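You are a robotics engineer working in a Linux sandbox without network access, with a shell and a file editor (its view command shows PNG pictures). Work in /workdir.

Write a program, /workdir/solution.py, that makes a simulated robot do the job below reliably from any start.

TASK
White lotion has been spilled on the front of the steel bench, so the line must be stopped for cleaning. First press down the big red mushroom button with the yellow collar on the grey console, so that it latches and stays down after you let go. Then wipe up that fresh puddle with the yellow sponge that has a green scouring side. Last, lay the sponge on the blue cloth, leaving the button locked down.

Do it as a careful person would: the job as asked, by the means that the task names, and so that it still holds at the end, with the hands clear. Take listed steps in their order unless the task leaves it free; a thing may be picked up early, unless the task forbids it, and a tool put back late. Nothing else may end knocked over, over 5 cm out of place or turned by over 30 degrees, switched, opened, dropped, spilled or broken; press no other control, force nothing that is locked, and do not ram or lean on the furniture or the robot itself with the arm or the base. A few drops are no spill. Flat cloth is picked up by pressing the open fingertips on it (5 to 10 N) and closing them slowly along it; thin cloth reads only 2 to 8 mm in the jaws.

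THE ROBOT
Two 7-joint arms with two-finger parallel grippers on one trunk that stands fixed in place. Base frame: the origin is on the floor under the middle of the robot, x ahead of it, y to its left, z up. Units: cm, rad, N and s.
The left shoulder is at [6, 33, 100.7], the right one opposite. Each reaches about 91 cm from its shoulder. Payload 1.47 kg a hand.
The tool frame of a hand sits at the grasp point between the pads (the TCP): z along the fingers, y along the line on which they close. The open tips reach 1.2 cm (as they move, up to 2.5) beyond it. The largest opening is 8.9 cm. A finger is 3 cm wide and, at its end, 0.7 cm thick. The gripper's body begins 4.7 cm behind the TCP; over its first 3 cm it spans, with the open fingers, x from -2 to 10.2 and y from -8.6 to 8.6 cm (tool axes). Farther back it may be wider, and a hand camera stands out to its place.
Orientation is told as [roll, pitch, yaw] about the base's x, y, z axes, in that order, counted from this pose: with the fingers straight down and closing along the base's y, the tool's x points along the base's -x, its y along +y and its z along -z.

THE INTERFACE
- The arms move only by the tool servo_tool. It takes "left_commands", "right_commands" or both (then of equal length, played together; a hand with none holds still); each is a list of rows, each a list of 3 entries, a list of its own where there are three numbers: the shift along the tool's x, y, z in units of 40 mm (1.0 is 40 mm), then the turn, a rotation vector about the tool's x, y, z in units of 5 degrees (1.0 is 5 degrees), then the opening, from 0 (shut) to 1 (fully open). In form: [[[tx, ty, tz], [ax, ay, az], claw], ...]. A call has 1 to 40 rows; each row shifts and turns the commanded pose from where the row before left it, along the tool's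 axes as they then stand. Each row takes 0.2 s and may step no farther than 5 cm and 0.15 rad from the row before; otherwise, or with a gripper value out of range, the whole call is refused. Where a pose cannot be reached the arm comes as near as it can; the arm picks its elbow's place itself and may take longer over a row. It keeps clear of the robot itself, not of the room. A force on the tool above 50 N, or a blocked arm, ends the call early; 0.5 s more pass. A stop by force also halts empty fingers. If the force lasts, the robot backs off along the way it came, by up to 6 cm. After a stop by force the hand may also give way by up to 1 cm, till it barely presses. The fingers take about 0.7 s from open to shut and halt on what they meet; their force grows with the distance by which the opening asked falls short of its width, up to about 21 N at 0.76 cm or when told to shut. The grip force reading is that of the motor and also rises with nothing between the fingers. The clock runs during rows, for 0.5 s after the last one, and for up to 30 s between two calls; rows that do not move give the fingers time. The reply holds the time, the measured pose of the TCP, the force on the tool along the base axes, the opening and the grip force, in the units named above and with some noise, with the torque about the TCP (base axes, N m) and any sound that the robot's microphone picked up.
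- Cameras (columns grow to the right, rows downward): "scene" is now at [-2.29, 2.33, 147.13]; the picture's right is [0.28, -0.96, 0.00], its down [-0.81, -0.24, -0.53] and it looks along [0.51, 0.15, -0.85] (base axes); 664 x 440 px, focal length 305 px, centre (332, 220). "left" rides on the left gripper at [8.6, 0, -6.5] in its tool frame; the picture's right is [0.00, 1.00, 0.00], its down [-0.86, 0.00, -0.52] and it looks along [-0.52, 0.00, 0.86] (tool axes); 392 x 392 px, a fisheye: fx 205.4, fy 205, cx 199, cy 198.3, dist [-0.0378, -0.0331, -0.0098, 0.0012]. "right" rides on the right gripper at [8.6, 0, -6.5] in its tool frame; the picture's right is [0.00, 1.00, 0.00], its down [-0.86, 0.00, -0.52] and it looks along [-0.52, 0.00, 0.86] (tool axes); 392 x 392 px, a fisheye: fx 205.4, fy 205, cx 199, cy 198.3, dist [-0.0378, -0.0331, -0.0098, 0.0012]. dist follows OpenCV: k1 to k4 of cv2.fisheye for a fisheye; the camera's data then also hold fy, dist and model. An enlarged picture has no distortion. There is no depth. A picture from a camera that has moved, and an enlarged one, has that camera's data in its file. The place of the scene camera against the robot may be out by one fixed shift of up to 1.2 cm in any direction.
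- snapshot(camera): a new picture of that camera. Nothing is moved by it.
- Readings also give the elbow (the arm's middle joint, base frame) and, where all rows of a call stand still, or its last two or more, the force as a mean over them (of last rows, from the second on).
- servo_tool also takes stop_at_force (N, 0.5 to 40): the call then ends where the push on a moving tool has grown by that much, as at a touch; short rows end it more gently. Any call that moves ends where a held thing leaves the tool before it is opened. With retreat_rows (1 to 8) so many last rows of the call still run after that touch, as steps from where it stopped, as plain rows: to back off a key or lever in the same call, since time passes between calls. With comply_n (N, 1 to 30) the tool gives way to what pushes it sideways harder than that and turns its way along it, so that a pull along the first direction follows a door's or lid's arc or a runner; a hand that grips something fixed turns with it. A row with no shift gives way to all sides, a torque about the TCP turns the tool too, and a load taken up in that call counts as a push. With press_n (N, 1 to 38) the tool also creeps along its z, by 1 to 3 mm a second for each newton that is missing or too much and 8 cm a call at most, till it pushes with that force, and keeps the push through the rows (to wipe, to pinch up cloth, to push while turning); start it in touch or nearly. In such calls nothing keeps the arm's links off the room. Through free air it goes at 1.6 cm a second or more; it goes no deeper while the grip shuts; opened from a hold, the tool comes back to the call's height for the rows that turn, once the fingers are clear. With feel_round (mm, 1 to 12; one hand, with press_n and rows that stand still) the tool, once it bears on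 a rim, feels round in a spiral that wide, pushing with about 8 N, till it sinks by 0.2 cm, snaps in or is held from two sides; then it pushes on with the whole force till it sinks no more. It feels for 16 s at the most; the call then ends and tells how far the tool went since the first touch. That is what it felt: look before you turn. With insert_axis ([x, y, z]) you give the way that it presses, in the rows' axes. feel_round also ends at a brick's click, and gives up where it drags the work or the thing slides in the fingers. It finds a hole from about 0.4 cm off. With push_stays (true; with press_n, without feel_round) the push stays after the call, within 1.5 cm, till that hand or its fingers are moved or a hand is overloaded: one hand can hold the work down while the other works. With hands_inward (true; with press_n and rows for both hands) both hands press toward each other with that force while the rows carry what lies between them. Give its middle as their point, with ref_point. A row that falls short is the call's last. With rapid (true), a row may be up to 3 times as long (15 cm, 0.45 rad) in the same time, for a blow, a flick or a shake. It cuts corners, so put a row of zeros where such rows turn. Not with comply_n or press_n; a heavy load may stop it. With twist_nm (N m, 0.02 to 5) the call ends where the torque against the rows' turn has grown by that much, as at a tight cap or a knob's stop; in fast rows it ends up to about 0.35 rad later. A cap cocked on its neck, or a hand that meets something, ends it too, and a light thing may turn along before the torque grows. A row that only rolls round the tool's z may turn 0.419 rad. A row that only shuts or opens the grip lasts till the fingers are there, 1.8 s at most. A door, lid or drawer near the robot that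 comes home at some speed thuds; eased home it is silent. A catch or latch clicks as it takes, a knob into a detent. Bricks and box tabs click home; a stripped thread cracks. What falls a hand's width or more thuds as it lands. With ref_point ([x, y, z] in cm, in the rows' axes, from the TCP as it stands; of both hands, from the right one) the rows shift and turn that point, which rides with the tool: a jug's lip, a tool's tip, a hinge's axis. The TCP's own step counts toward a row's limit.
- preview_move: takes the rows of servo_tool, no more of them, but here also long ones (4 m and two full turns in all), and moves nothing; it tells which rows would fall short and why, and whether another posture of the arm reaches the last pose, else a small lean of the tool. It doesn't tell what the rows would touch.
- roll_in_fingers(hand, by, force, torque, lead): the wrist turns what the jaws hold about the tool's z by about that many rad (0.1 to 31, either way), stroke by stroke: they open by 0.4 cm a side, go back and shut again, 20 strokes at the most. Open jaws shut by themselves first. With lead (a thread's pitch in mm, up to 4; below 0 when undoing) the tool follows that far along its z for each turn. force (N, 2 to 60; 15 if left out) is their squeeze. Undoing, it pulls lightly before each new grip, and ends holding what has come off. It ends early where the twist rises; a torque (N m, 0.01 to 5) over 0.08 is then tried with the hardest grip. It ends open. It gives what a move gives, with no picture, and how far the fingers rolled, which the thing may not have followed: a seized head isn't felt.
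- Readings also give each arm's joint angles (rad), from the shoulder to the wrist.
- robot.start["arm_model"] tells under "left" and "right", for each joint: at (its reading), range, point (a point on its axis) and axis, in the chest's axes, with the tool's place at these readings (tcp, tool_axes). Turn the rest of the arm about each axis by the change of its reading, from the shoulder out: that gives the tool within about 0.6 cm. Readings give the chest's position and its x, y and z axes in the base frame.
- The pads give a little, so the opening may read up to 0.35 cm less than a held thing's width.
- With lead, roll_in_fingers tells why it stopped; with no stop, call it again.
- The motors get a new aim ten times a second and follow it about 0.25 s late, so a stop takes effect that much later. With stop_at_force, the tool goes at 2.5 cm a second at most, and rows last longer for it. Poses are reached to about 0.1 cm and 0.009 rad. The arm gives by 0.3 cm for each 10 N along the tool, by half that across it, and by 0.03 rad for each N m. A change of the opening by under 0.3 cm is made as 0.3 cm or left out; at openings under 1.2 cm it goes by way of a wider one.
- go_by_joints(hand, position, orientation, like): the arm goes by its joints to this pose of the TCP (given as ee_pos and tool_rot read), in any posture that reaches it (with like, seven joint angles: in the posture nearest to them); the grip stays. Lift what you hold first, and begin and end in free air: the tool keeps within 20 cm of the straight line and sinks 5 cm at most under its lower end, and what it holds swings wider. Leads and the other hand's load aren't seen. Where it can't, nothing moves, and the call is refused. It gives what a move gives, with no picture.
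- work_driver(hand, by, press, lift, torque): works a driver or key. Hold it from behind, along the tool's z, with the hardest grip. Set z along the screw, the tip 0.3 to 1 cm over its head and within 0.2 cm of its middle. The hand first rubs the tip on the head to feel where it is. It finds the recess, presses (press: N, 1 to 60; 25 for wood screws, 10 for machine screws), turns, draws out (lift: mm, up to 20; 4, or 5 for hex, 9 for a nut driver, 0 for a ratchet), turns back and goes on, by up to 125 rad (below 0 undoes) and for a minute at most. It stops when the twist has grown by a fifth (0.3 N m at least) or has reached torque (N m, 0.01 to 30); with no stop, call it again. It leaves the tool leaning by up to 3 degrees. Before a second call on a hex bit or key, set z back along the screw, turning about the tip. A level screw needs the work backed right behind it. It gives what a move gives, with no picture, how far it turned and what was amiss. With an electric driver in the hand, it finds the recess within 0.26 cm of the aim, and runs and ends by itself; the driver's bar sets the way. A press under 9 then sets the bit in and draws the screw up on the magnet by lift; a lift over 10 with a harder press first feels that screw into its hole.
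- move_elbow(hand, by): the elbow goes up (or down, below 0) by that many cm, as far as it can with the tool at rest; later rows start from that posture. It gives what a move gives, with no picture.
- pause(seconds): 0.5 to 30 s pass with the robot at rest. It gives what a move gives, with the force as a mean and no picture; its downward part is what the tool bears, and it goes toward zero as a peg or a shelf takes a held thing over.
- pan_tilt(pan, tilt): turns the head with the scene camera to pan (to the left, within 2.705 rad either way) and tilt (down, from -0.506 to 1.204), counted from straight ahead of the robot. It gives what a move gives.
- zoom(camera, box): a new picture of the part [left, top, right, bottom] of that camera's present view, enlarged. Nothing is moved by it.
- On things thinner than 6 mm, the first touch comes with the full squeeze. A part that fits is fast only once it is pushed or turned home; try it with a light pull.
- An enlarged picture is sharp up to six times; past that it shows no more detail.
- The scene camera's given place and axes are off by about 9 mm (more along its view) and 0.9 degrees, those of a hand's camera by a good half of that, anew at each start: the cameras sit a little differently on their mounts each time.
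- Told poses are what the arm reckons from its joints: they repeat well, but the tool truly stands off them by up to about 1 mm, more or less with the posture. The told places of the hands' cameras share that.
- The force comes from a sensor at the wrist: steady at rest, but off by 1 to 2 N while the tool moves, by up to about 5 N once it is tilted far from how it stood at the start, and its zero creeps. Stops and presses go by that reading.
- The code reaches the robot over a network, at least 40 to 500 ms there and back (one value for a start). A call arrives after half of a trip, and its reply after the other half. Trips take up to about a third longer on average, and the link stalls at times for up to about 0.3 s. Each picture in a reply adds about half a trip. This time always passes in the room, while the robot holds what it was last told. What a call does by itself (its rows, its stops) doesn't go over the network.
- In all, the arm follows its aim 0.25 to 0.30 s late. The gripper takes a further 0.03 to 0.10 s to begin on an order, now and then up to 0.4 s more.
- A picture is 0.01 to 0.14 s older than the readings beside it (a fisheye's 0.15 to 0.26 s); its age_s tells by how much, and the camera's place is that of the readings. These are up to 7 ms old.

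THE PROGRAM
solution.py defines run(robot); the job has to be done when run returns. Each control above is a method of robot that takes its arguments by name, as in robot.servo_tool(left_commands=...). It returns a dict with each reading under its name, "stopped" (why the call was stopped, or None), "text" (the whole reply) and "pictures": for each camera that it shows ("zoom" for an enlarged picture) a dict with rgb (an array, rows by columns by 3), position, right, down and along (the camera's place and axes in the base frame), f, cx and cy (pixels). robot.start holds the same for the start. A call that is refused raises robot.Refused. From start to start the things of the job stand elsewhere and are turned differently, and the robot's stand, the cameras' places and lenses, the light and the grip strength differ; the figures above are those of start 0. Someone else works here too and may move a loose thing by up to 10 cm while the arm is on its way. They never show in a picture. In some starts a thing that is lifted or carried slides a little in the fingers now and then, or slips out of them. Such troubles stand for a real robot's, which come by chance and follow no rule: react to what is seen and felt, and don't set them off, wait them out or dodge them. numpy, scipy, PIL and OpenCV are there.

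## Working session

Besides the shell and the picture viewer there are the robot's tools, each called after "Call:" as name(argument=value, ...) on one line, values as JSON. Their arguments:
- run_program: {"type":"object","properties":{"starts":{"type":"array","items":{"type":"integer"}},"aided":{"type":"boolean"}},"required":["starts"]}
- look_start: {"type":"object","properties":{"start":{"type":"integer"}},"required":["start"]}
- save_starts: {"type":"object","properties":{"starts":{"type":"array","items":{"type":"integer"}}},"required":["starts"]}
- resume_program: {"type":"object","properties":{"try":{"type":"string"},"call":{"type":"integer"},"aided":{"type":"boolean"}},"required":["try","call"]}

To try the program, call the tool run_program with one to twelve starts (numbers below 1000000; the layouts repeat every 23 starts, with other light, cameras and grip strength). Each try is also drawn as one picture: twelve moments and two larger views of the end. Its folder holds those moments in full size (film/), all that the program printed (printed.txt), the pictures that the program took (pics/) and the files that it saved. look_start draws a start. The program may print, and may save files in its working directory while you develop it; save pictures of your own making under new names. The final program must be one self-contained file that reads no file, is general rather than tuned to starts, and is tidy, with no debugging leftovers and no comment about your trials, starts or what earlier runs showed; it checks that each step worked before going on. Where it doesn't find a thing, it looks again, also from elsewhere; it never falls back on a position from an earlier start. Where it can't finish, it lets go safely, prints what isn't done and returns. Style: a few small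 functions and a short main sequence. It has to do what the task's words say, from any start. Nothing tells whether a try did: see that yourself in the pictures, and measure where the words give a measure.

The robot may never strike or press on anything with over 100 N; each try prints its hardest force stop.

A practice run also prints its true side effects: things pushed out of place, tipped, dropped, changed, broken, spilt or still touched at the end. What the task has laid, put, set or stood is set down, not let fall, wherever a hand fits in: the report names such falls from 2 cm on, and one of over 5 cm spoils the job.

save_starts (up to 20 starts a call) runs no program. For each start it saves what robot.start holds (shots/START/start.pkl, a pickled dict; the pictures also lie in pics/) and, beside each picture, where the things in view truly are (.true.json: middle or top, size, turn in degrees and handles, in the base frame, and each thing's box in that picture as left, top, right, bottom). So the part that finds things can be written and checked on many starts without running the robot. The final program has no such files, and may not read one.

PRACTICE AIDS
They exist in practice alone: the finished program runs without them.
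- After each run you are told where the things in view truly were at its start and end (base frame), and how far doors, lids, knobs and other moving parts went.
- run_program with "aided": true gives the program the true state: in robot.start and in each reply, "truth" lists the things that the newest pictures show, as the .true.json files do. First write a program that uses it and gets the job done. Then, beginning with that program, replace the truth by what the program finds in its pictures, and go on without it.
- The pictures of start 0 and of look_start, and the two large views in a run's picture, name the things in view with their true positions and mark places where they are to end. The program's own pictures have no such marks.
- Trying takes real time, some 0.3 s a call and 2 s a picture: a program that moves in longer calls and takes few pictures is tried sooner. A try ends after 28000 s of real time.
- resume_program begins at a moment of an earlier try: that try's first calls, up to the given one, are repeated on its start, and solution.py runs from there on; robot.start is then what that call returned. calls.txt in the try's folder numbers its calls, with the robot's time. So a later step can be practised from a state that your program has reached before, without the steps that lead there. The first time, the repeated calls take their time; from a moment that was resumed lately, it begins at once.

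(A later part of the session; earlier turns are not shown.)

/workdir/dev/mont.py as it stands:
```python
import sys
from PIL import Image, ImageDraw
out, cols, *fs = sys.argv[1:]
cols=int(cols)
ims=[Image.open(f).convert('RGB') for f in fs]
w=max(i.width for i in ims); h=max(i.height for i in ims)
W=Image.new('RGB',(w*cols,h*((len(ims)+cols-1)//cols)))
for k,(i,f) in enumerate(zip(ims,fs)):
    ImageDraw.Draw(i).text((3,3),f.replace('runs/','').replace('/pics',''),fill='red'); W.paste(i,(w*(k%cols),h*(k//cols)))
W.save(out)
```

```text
truly, at the end (base frame, cm): emergency stop button middle [66.5, -27.5, 92.8], slid to 0.8 (shut 0.0, open 0.8); sponge middle [36.8, -13.5, 86.5]; wiping cloth middle [36.3, -13.2, 84.9], its own corners [[25.7, -3.5, 85.1], [26.4, -23.2, 84.9], [46.3, -22.5, 84.9], [45.5, -2.8, 85.0]], 100% lying open; check scale tare button middle [48.8, 4.0, 86.7], slid to -0.0 (shut 0.0, open 0.2); jar puck middle [53.9, 27.5, 89.2], turned -87.0 degrees; check scale middle [57.4, 9.5, 85.7], turned -90.0 degrees; pusher button middle [55.5, -36.0, 91.6], slid to -0.0 (shut 0.0, open 0.3); outfeed start button middle [55.5, -7.0, 91.6], slid to -0.0 (shut 0.0, open 0.3); jar cap middle [50.4, 42.5, 88.6], turned -50.0 degrees; gripper jaw switch middle [55.5, -28.5, 92.0], turned to 0.0 degrees (shut 0.0, open 90.0); filled cream jar middle [50.4, 42.5, 86.8], turned -50.0 degrees; packing drawer middle [40.2, 27.0, 73.8], slid to 0.0 (shut 0.0, open 34.0); outfeed stop button middle [55.5, -13.0, 91.6], slid to -0.0 (shut 0.0, open 0.3); capper button middle [64.0, -6.5, 91.6], slid to -0.0 (shut 0.0, open 0.3); main switch middle [66.5, -35.5, 92.0], turned to 90.0 degrees (shut 0.0, open 90.0); inner plug middle [67.3, 29.3, 85.5], turned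 -90.0 degrees
truly, parts that move: emergency stop button slides from 0 (shut) to 8 (open) mm: 0 at the start, 0 to 8 on the way, 8 at the end; check scale tare button slides from 0 (shut) to 2 (open) mm: -0 at the start, -0 to -0 on the way, -0 at the end; pusher button slides from 0 (shut) to 3 (open) mm: -0 at the start, -0 to -0 on the way, -0 at the end; outfeed start button slides from 0 (shut) to 3 (open) mm: -0 at the start, -0 to -0 on the way, -0 at the end; main switch turns from 0 (shut) to 90 (open) degrees: 90 at the start, 90 to 90 on the way, 90 at the end; gripper jaw switch turns from 0 (shut) to 90 (open) degrees: 0 at the start, 0 to 0 on the way, 0 at the end; outfeed stop button slides from 0 (shut) to 3 (open) mm: -0 at the start, -0 to -0 on the way, -0 at the end; packing drawer slides from 0 (shut) to 340 (open) mm: 0 at the start, 0 to 0 on the way, 0 at the end
Done: latch the button.
Done: wipe up the puddle.
Done: lay the sponge on the cloth.

start 943398: the program ran to its end; ended at 152 s after 66 calls; force stops 0; side effects: none; picture: runs/022_start943398/film.png
truly, at the start (base frame, cm): emergency stop button middle [66.5, -27.5, 93.6], slid to 0.0 (shut 0.0, open 0.8); sponge middle [42.4, 37.8, 86.4]; wiping cloth middle [36.3, -13.2, 84.9], its own corners [[25.6, -3.5, 85.1], [26.4, -23.2, 84.9], [46.3, -22.5, 84.9], [45.5, -2.8, 85.0]], 100% lying open; pusher button middle [55.5, -36.0, 91.6], slid to -0.0 (shut 0.0, open 0.3); check scale tare button middle [52.9, 20.1, 86.7], slid to -0.0 (shut 0.0, open 0.2); outfeed start button middle [55.5, -7.0, 91.6], slid to -0.0 (shut 0.0, open 0.3); gripper jaw switch middle [55.5, -28.5, 92.0], turned to 0.0 degrees (shut 0.0, open 90.0); check scale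 middle [61.5, 25.6, 85.7], turned -90.0 degrees; main switch middle [66.5, -35.5, 92.0], turned to 90.0 degrees (shut 0.0, open 90.0); outfeed stop button middle [55.5, -13.0, 91.6], slid to -0.0 (shut 0.0, open 0.3); capper button middle [64.0, -6.5, 91.6], slid to -0.0 (shut 0.0, open 0.3)
truly, at the end (base frame, cm): emergency stop button middle [66.5, -27.5, 92.8], slid to 0.8 (shut 0.0, open 0.8); sponge middle [36.5, -13.6, 86.5]; wiping cloth middle [36.3, -13.2, 84.9], its own corners [[25.6, -3.6, 85.0], [26.4, -23.3, 84.9], [46.3, -22.6, 84.9], [45.5, -2.8, 85.0]], 100% lying open; check scale tare button middle [52.9, 20.1, 86.7], slid to -0.0 (shut 0.0, open 0.2); pusher button middle [55.5, -36.0, 91.6], slid to -0.0 (shut 0.0, open 0.3); outfeed start button middle [55.5, -7.0, 91.6], slid to -0.0 (shut 0.0, open 0.3); check scale middle [61.5, 25.6, 85.7], turned -90.0 degrees; gripper jaw switch middle [55.5, -28.5, 92.0], turned to 0.0 degrees (shut 0.0, open 90.0); packing drawer middle [40.2, 27.0, 73.8], slid to 0.0 (shut 0.0, open 34.0); outfeed stop button middle [55.5, -13.0, 91.6], slid to -0.0 (shut 0.0, open 0.3); capper button middle [64.0, -6.5, 91.6], slid to -0.0 (shut 0.0, open 0.3); main switch middle [66.5, -35.5, 92.0], turned to 90.0 degrees (shut 0.0, open 90.0); jar puck middle [58.0, 43.6, 89.2], turned -87.0 degrees; counter reset button middle [64.0, -12.5, 91.6], slid to -0.0 (shut 0.0, open 0.3)
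truly, parts that move: emergency stop button slides from 0 (shut) to 8 (open) mm: 0 at the start, 0 to 8 on the way, 8 at the end; pusher button slides from 0 (shut) to 3 (open) mm: -0 at the start, -0 to -0 on the way, -0 at the end; check scale tare button slides from 0 (shut) to 2 (open) mm: -0 at the start, -0 to -0 on the way, -0 at the end; outfeed start button slides from 0 (shut) to 3 (open) mm: -0 at the start, -0 to -0 on the way, -0 at the end; gripper jaw switch turns from 0 (shut) to 90 (open) degrees: 0 at the start, 0 to 0 on the way, 0 at the end; main switch turns from 0 (shut) to 90 (open) degrees: 90 at the start, 90 to 90 on the way, 90 at the end; outfeed stop button slides from 0 (shut) to 3 (open) mm: -0 at the start, -0 to -0 on the way, -0 at the end; capper button slides from 0 (shut) to 3 (open) mm: -0 at the start, -0 to -0 on the way, -0 at the end
Done: latch the button.
Done: wipe up the puddle.
Done: lay the sponge on the cloth.
```

```bash
cd /workdir && L=""; M=""; for d in runs/022_*; do L="$L $(ls $d/pics/*zoom.png | tail -1)"; M="$M $(ls $d/film/*.png | tail -1)"; done; python3 dev/mont.py dev/a.png 4 $L; python3 dev/mont.py dev/b.png 4 $M; cmp solution.py dev/main.py && cmp solution.py runs/022_start3162/solution.py && echo same
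```

```text
same
```

View /workdir/dev/a.png

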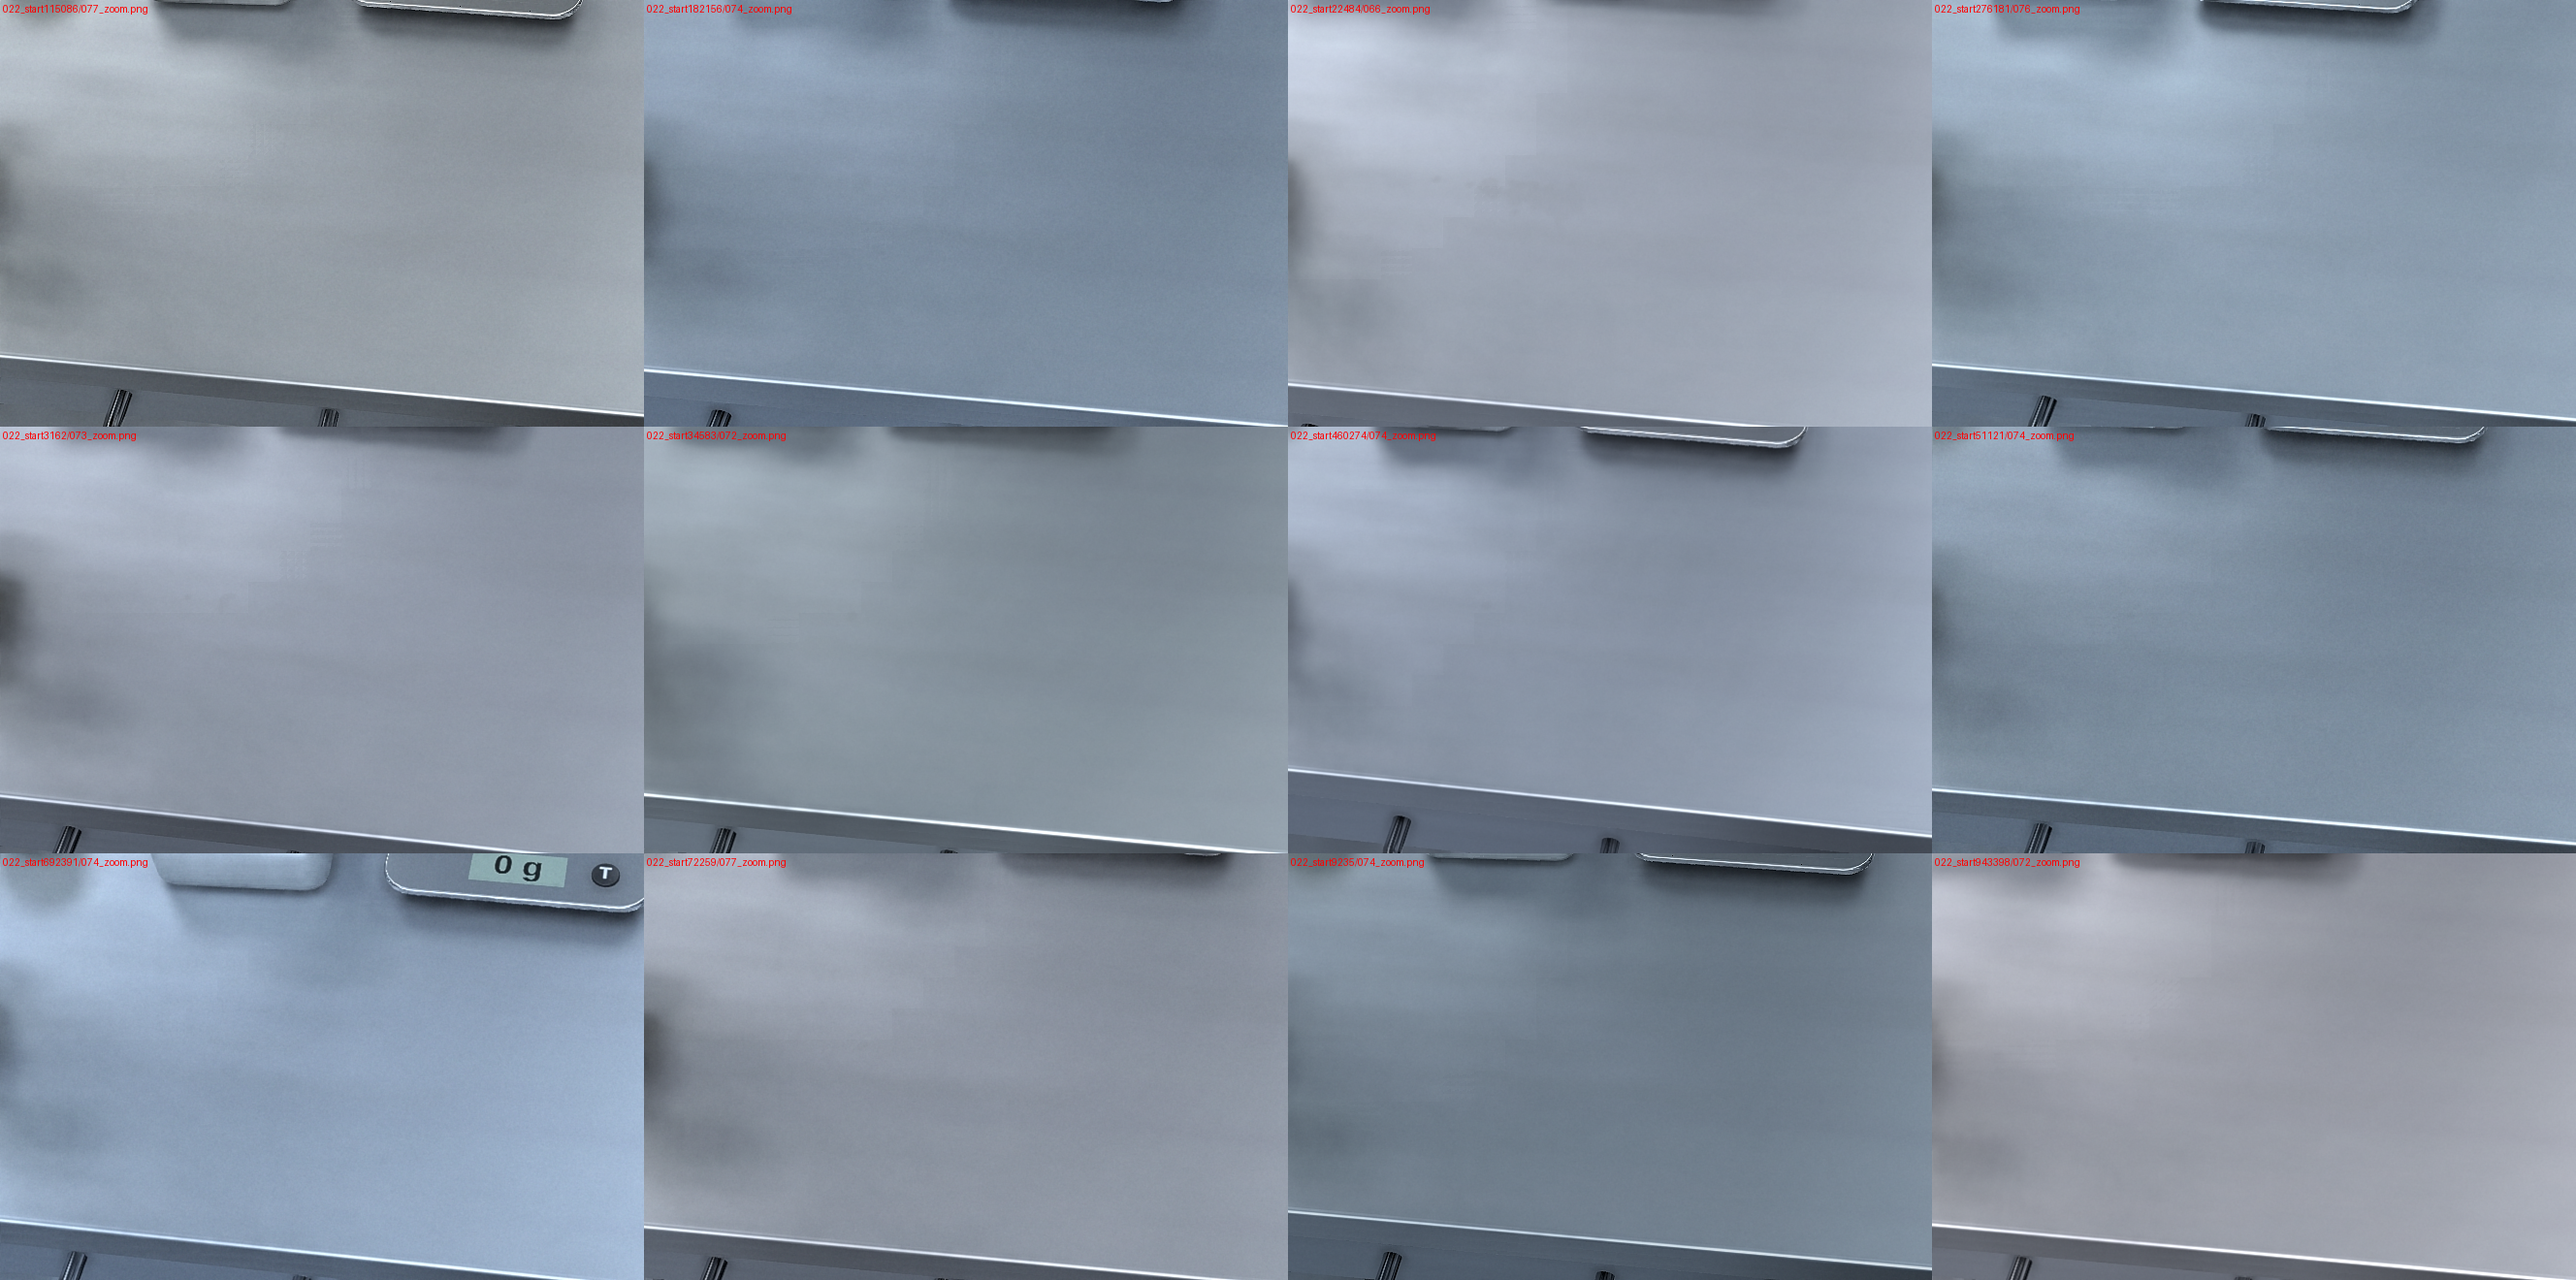

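View /workdir/dev/b.png

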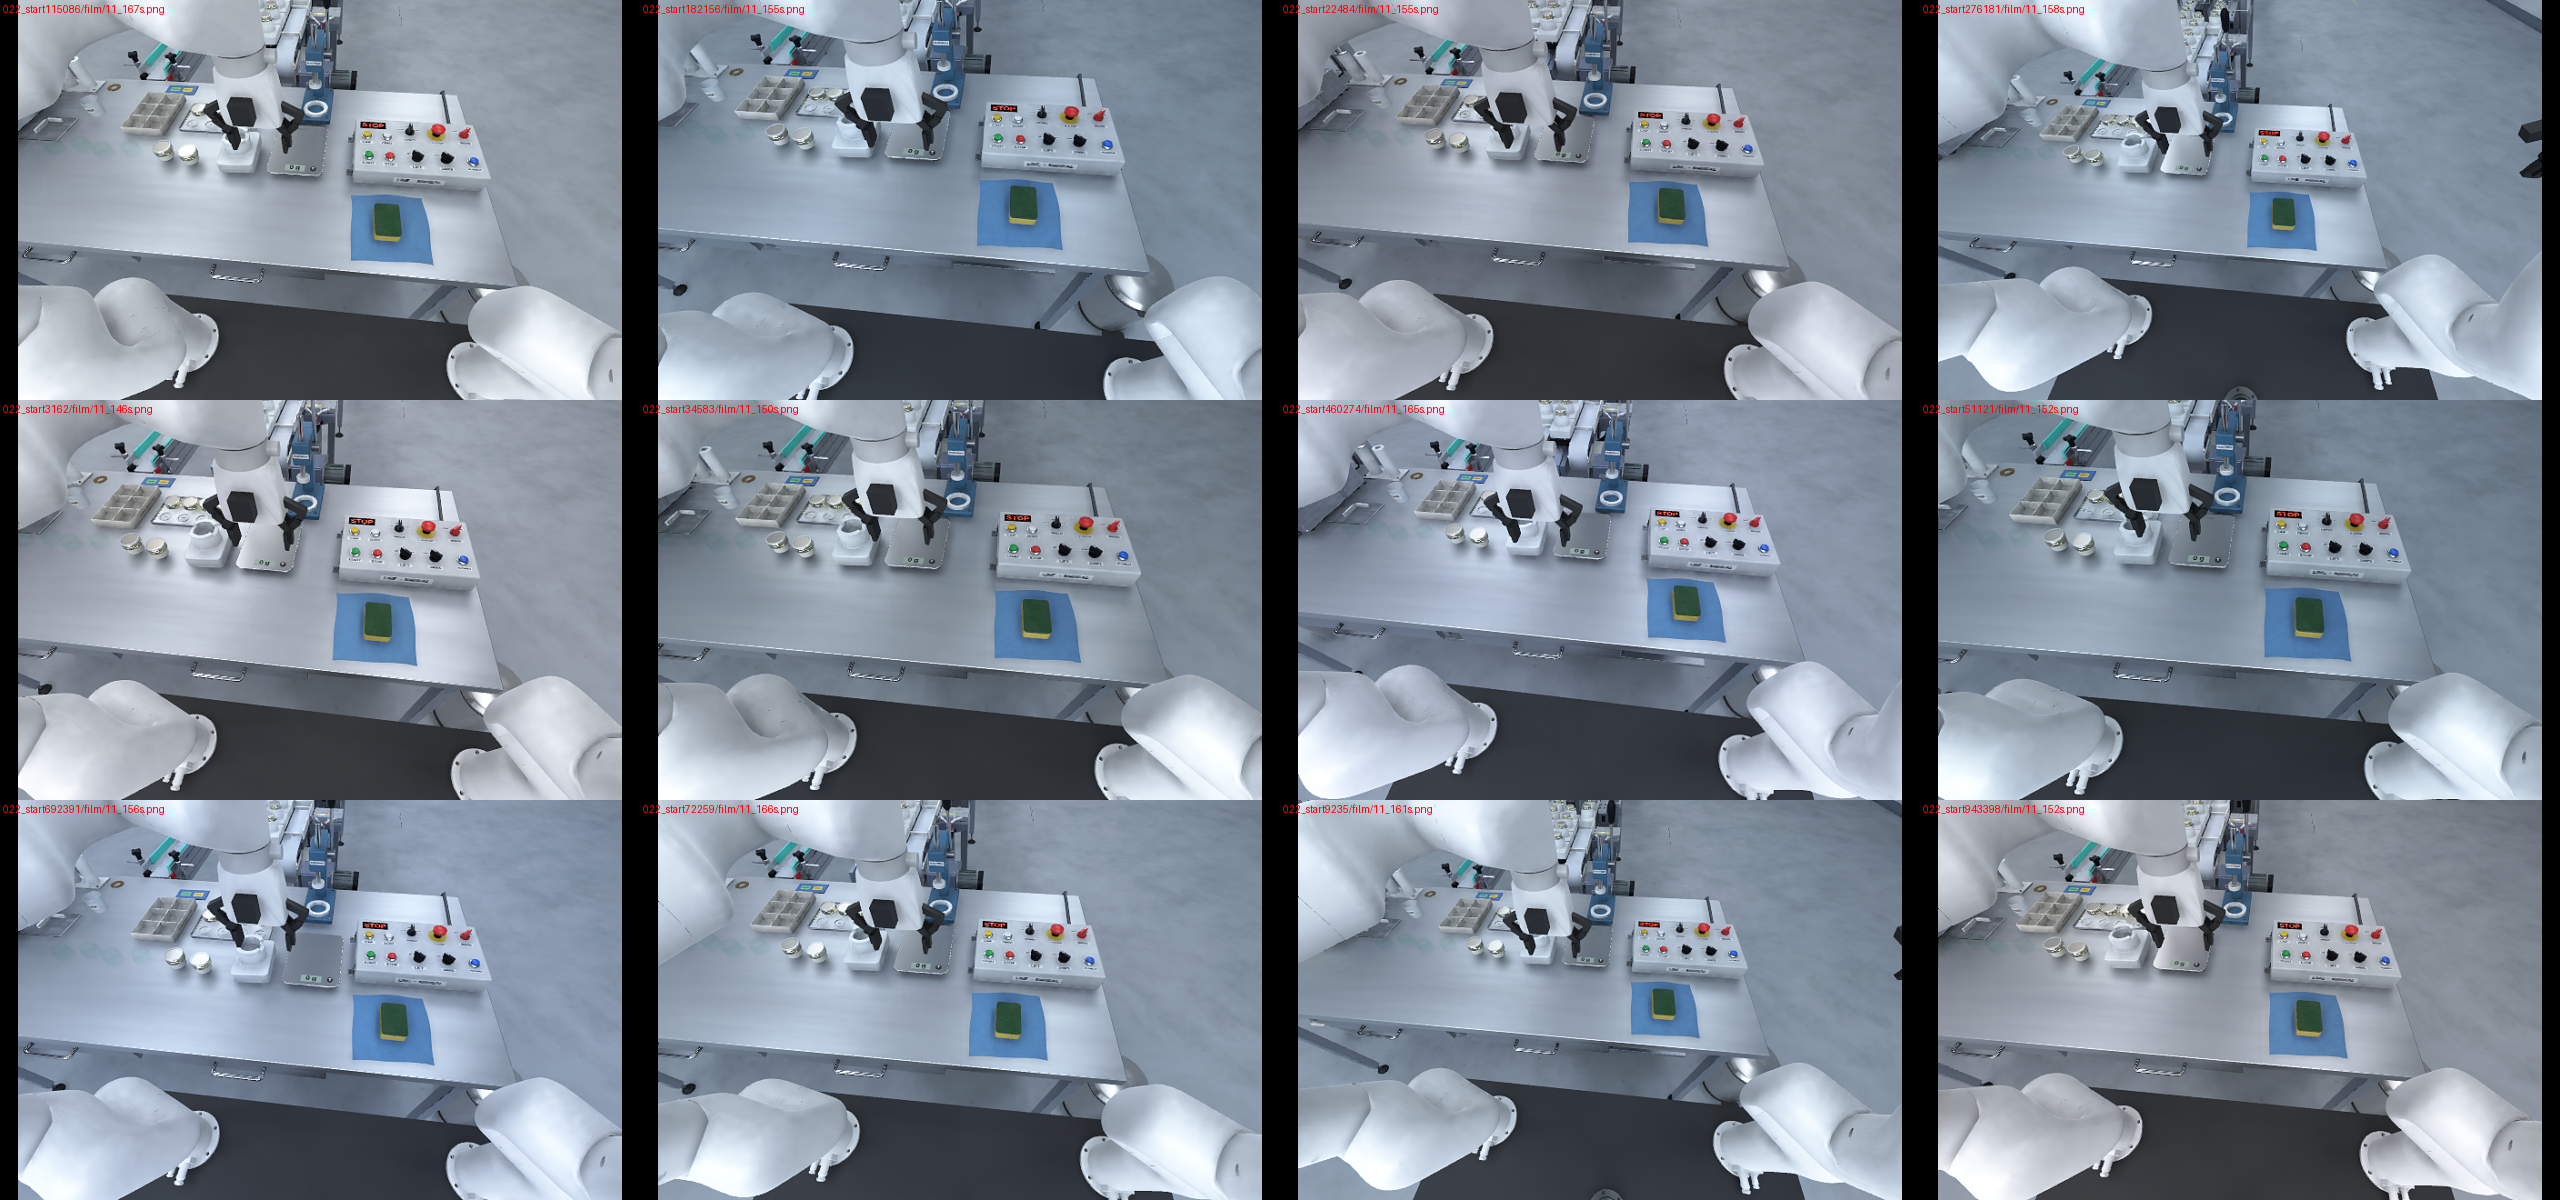

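```bash
cd /workdir && for d in runs/021_* runs/022_*; do printf "%-24s" ${d#runs/}; ls $d/pics/*.png | sed 's/.*_//; s/.png//' | cut -c1 | tr -d '\n'; echo; done
python3 - <<'EOF'
import glob,cv2,numpy as np
rows=[]
for s in (22484,3162):
    fs=sorted(glob.glob(f'runs/022_start{s}/pics/*zoom.png'))
    a=cv2.imread(fs[0]); b=cv2.imread(fs[-1])
    g=np.float32(b).mean(2); d=cv2.GaussianBlur(g,(0,0),1.5)-cv2.GaussianBlur(g,(0,0),14)
    print(s,'range of local contrast',d[80:330,80:600].min().round(1),d[80:330,80:600].max().round(1))
    rows.append(np.hstack([a,b,cv2.cvtColor(np.uint8(np.clip(128+12*d,0,255)),cv2.COLOR_GRAY2BGR)]))
cv2.imwrite('dev/a.png',np.vstack(rows))
EOF
```

```text
021_start1012           lrssrrslssllllszsszsszssl
021_start1013           lrssrrslssllllszsszsszsszssl
021_start1015           lrssrrslssllllszsszssl
021_start1016           lrssrrslssllllszsszsszssl
021_start1017           lrssrrslssllllszsszsszssl
021_start1018           lrssrrslssllllszsszsszssl
021_start1019           lrssrrslssllllszsszssl
021_start1020           lrssrrslssllllszsszssl
021_start1021           lrssrrslssllllszsszsszssl
021_start1022           lrssrrslssllllszsszsszssl
021_start202            lrssrrslssllllszsszsszssl
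021_start255            lrssrrslssllllszsszsszssl
022_start115086         lrssrrslssllllszsszsszssl
022_start182156         lrssrrslssllllszsszsszssl
022_start22484          lrssrrslssllllszsszssl
022_start276181         lrssrrslssllllszsszsszssl
022_start3162           lrssrrslssllllszsszsszssl
022_start34583          lrssrrslssllllszsszsszssl
022_start460274         lrssrrslssllllszsszsszssl
022_start51121          lrssrrslssllllszsszsszssl
022_start692391         lrssrrslssllllszsszsszssl
022_start72259          lrssrrslssllllszsszsszssl
022_start9235           lrssrrslssllllszsszsszssl
022_start943398         lrssrrslssllllszsszsszssl
22484 range of local contrast -7.2 3.9
3162 range of local contrast -6.4 4.6
```

View /workdir/dev/a.png

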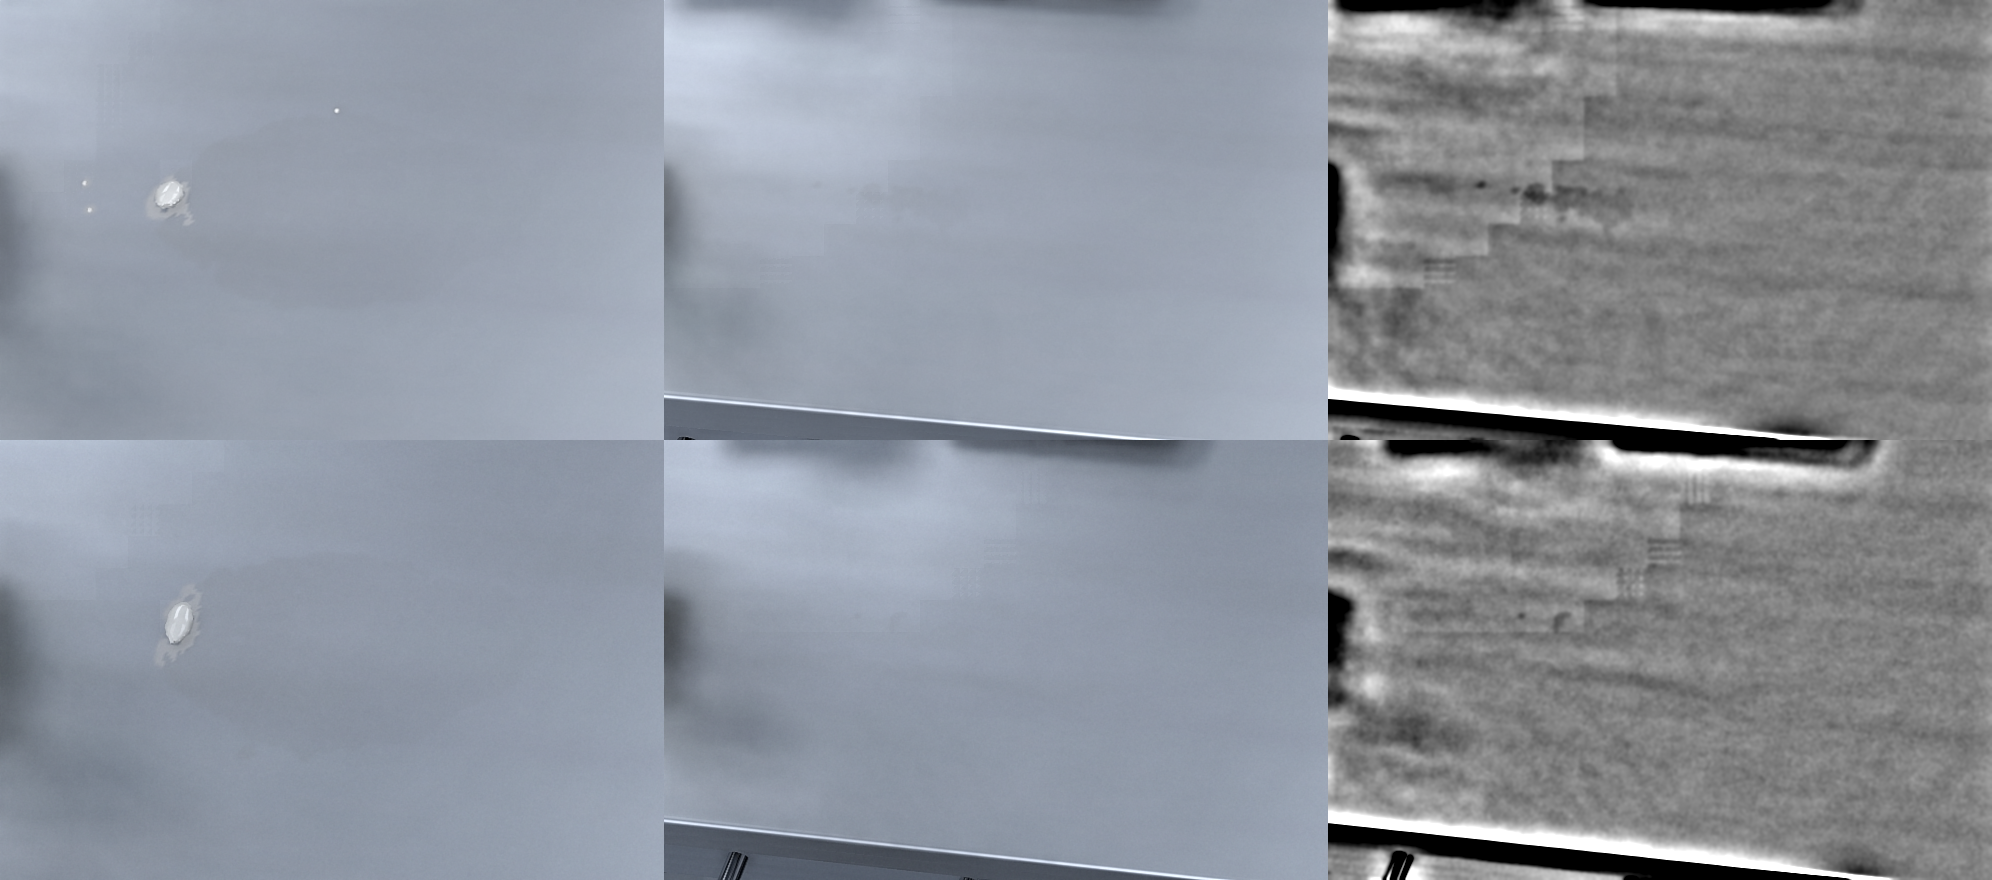

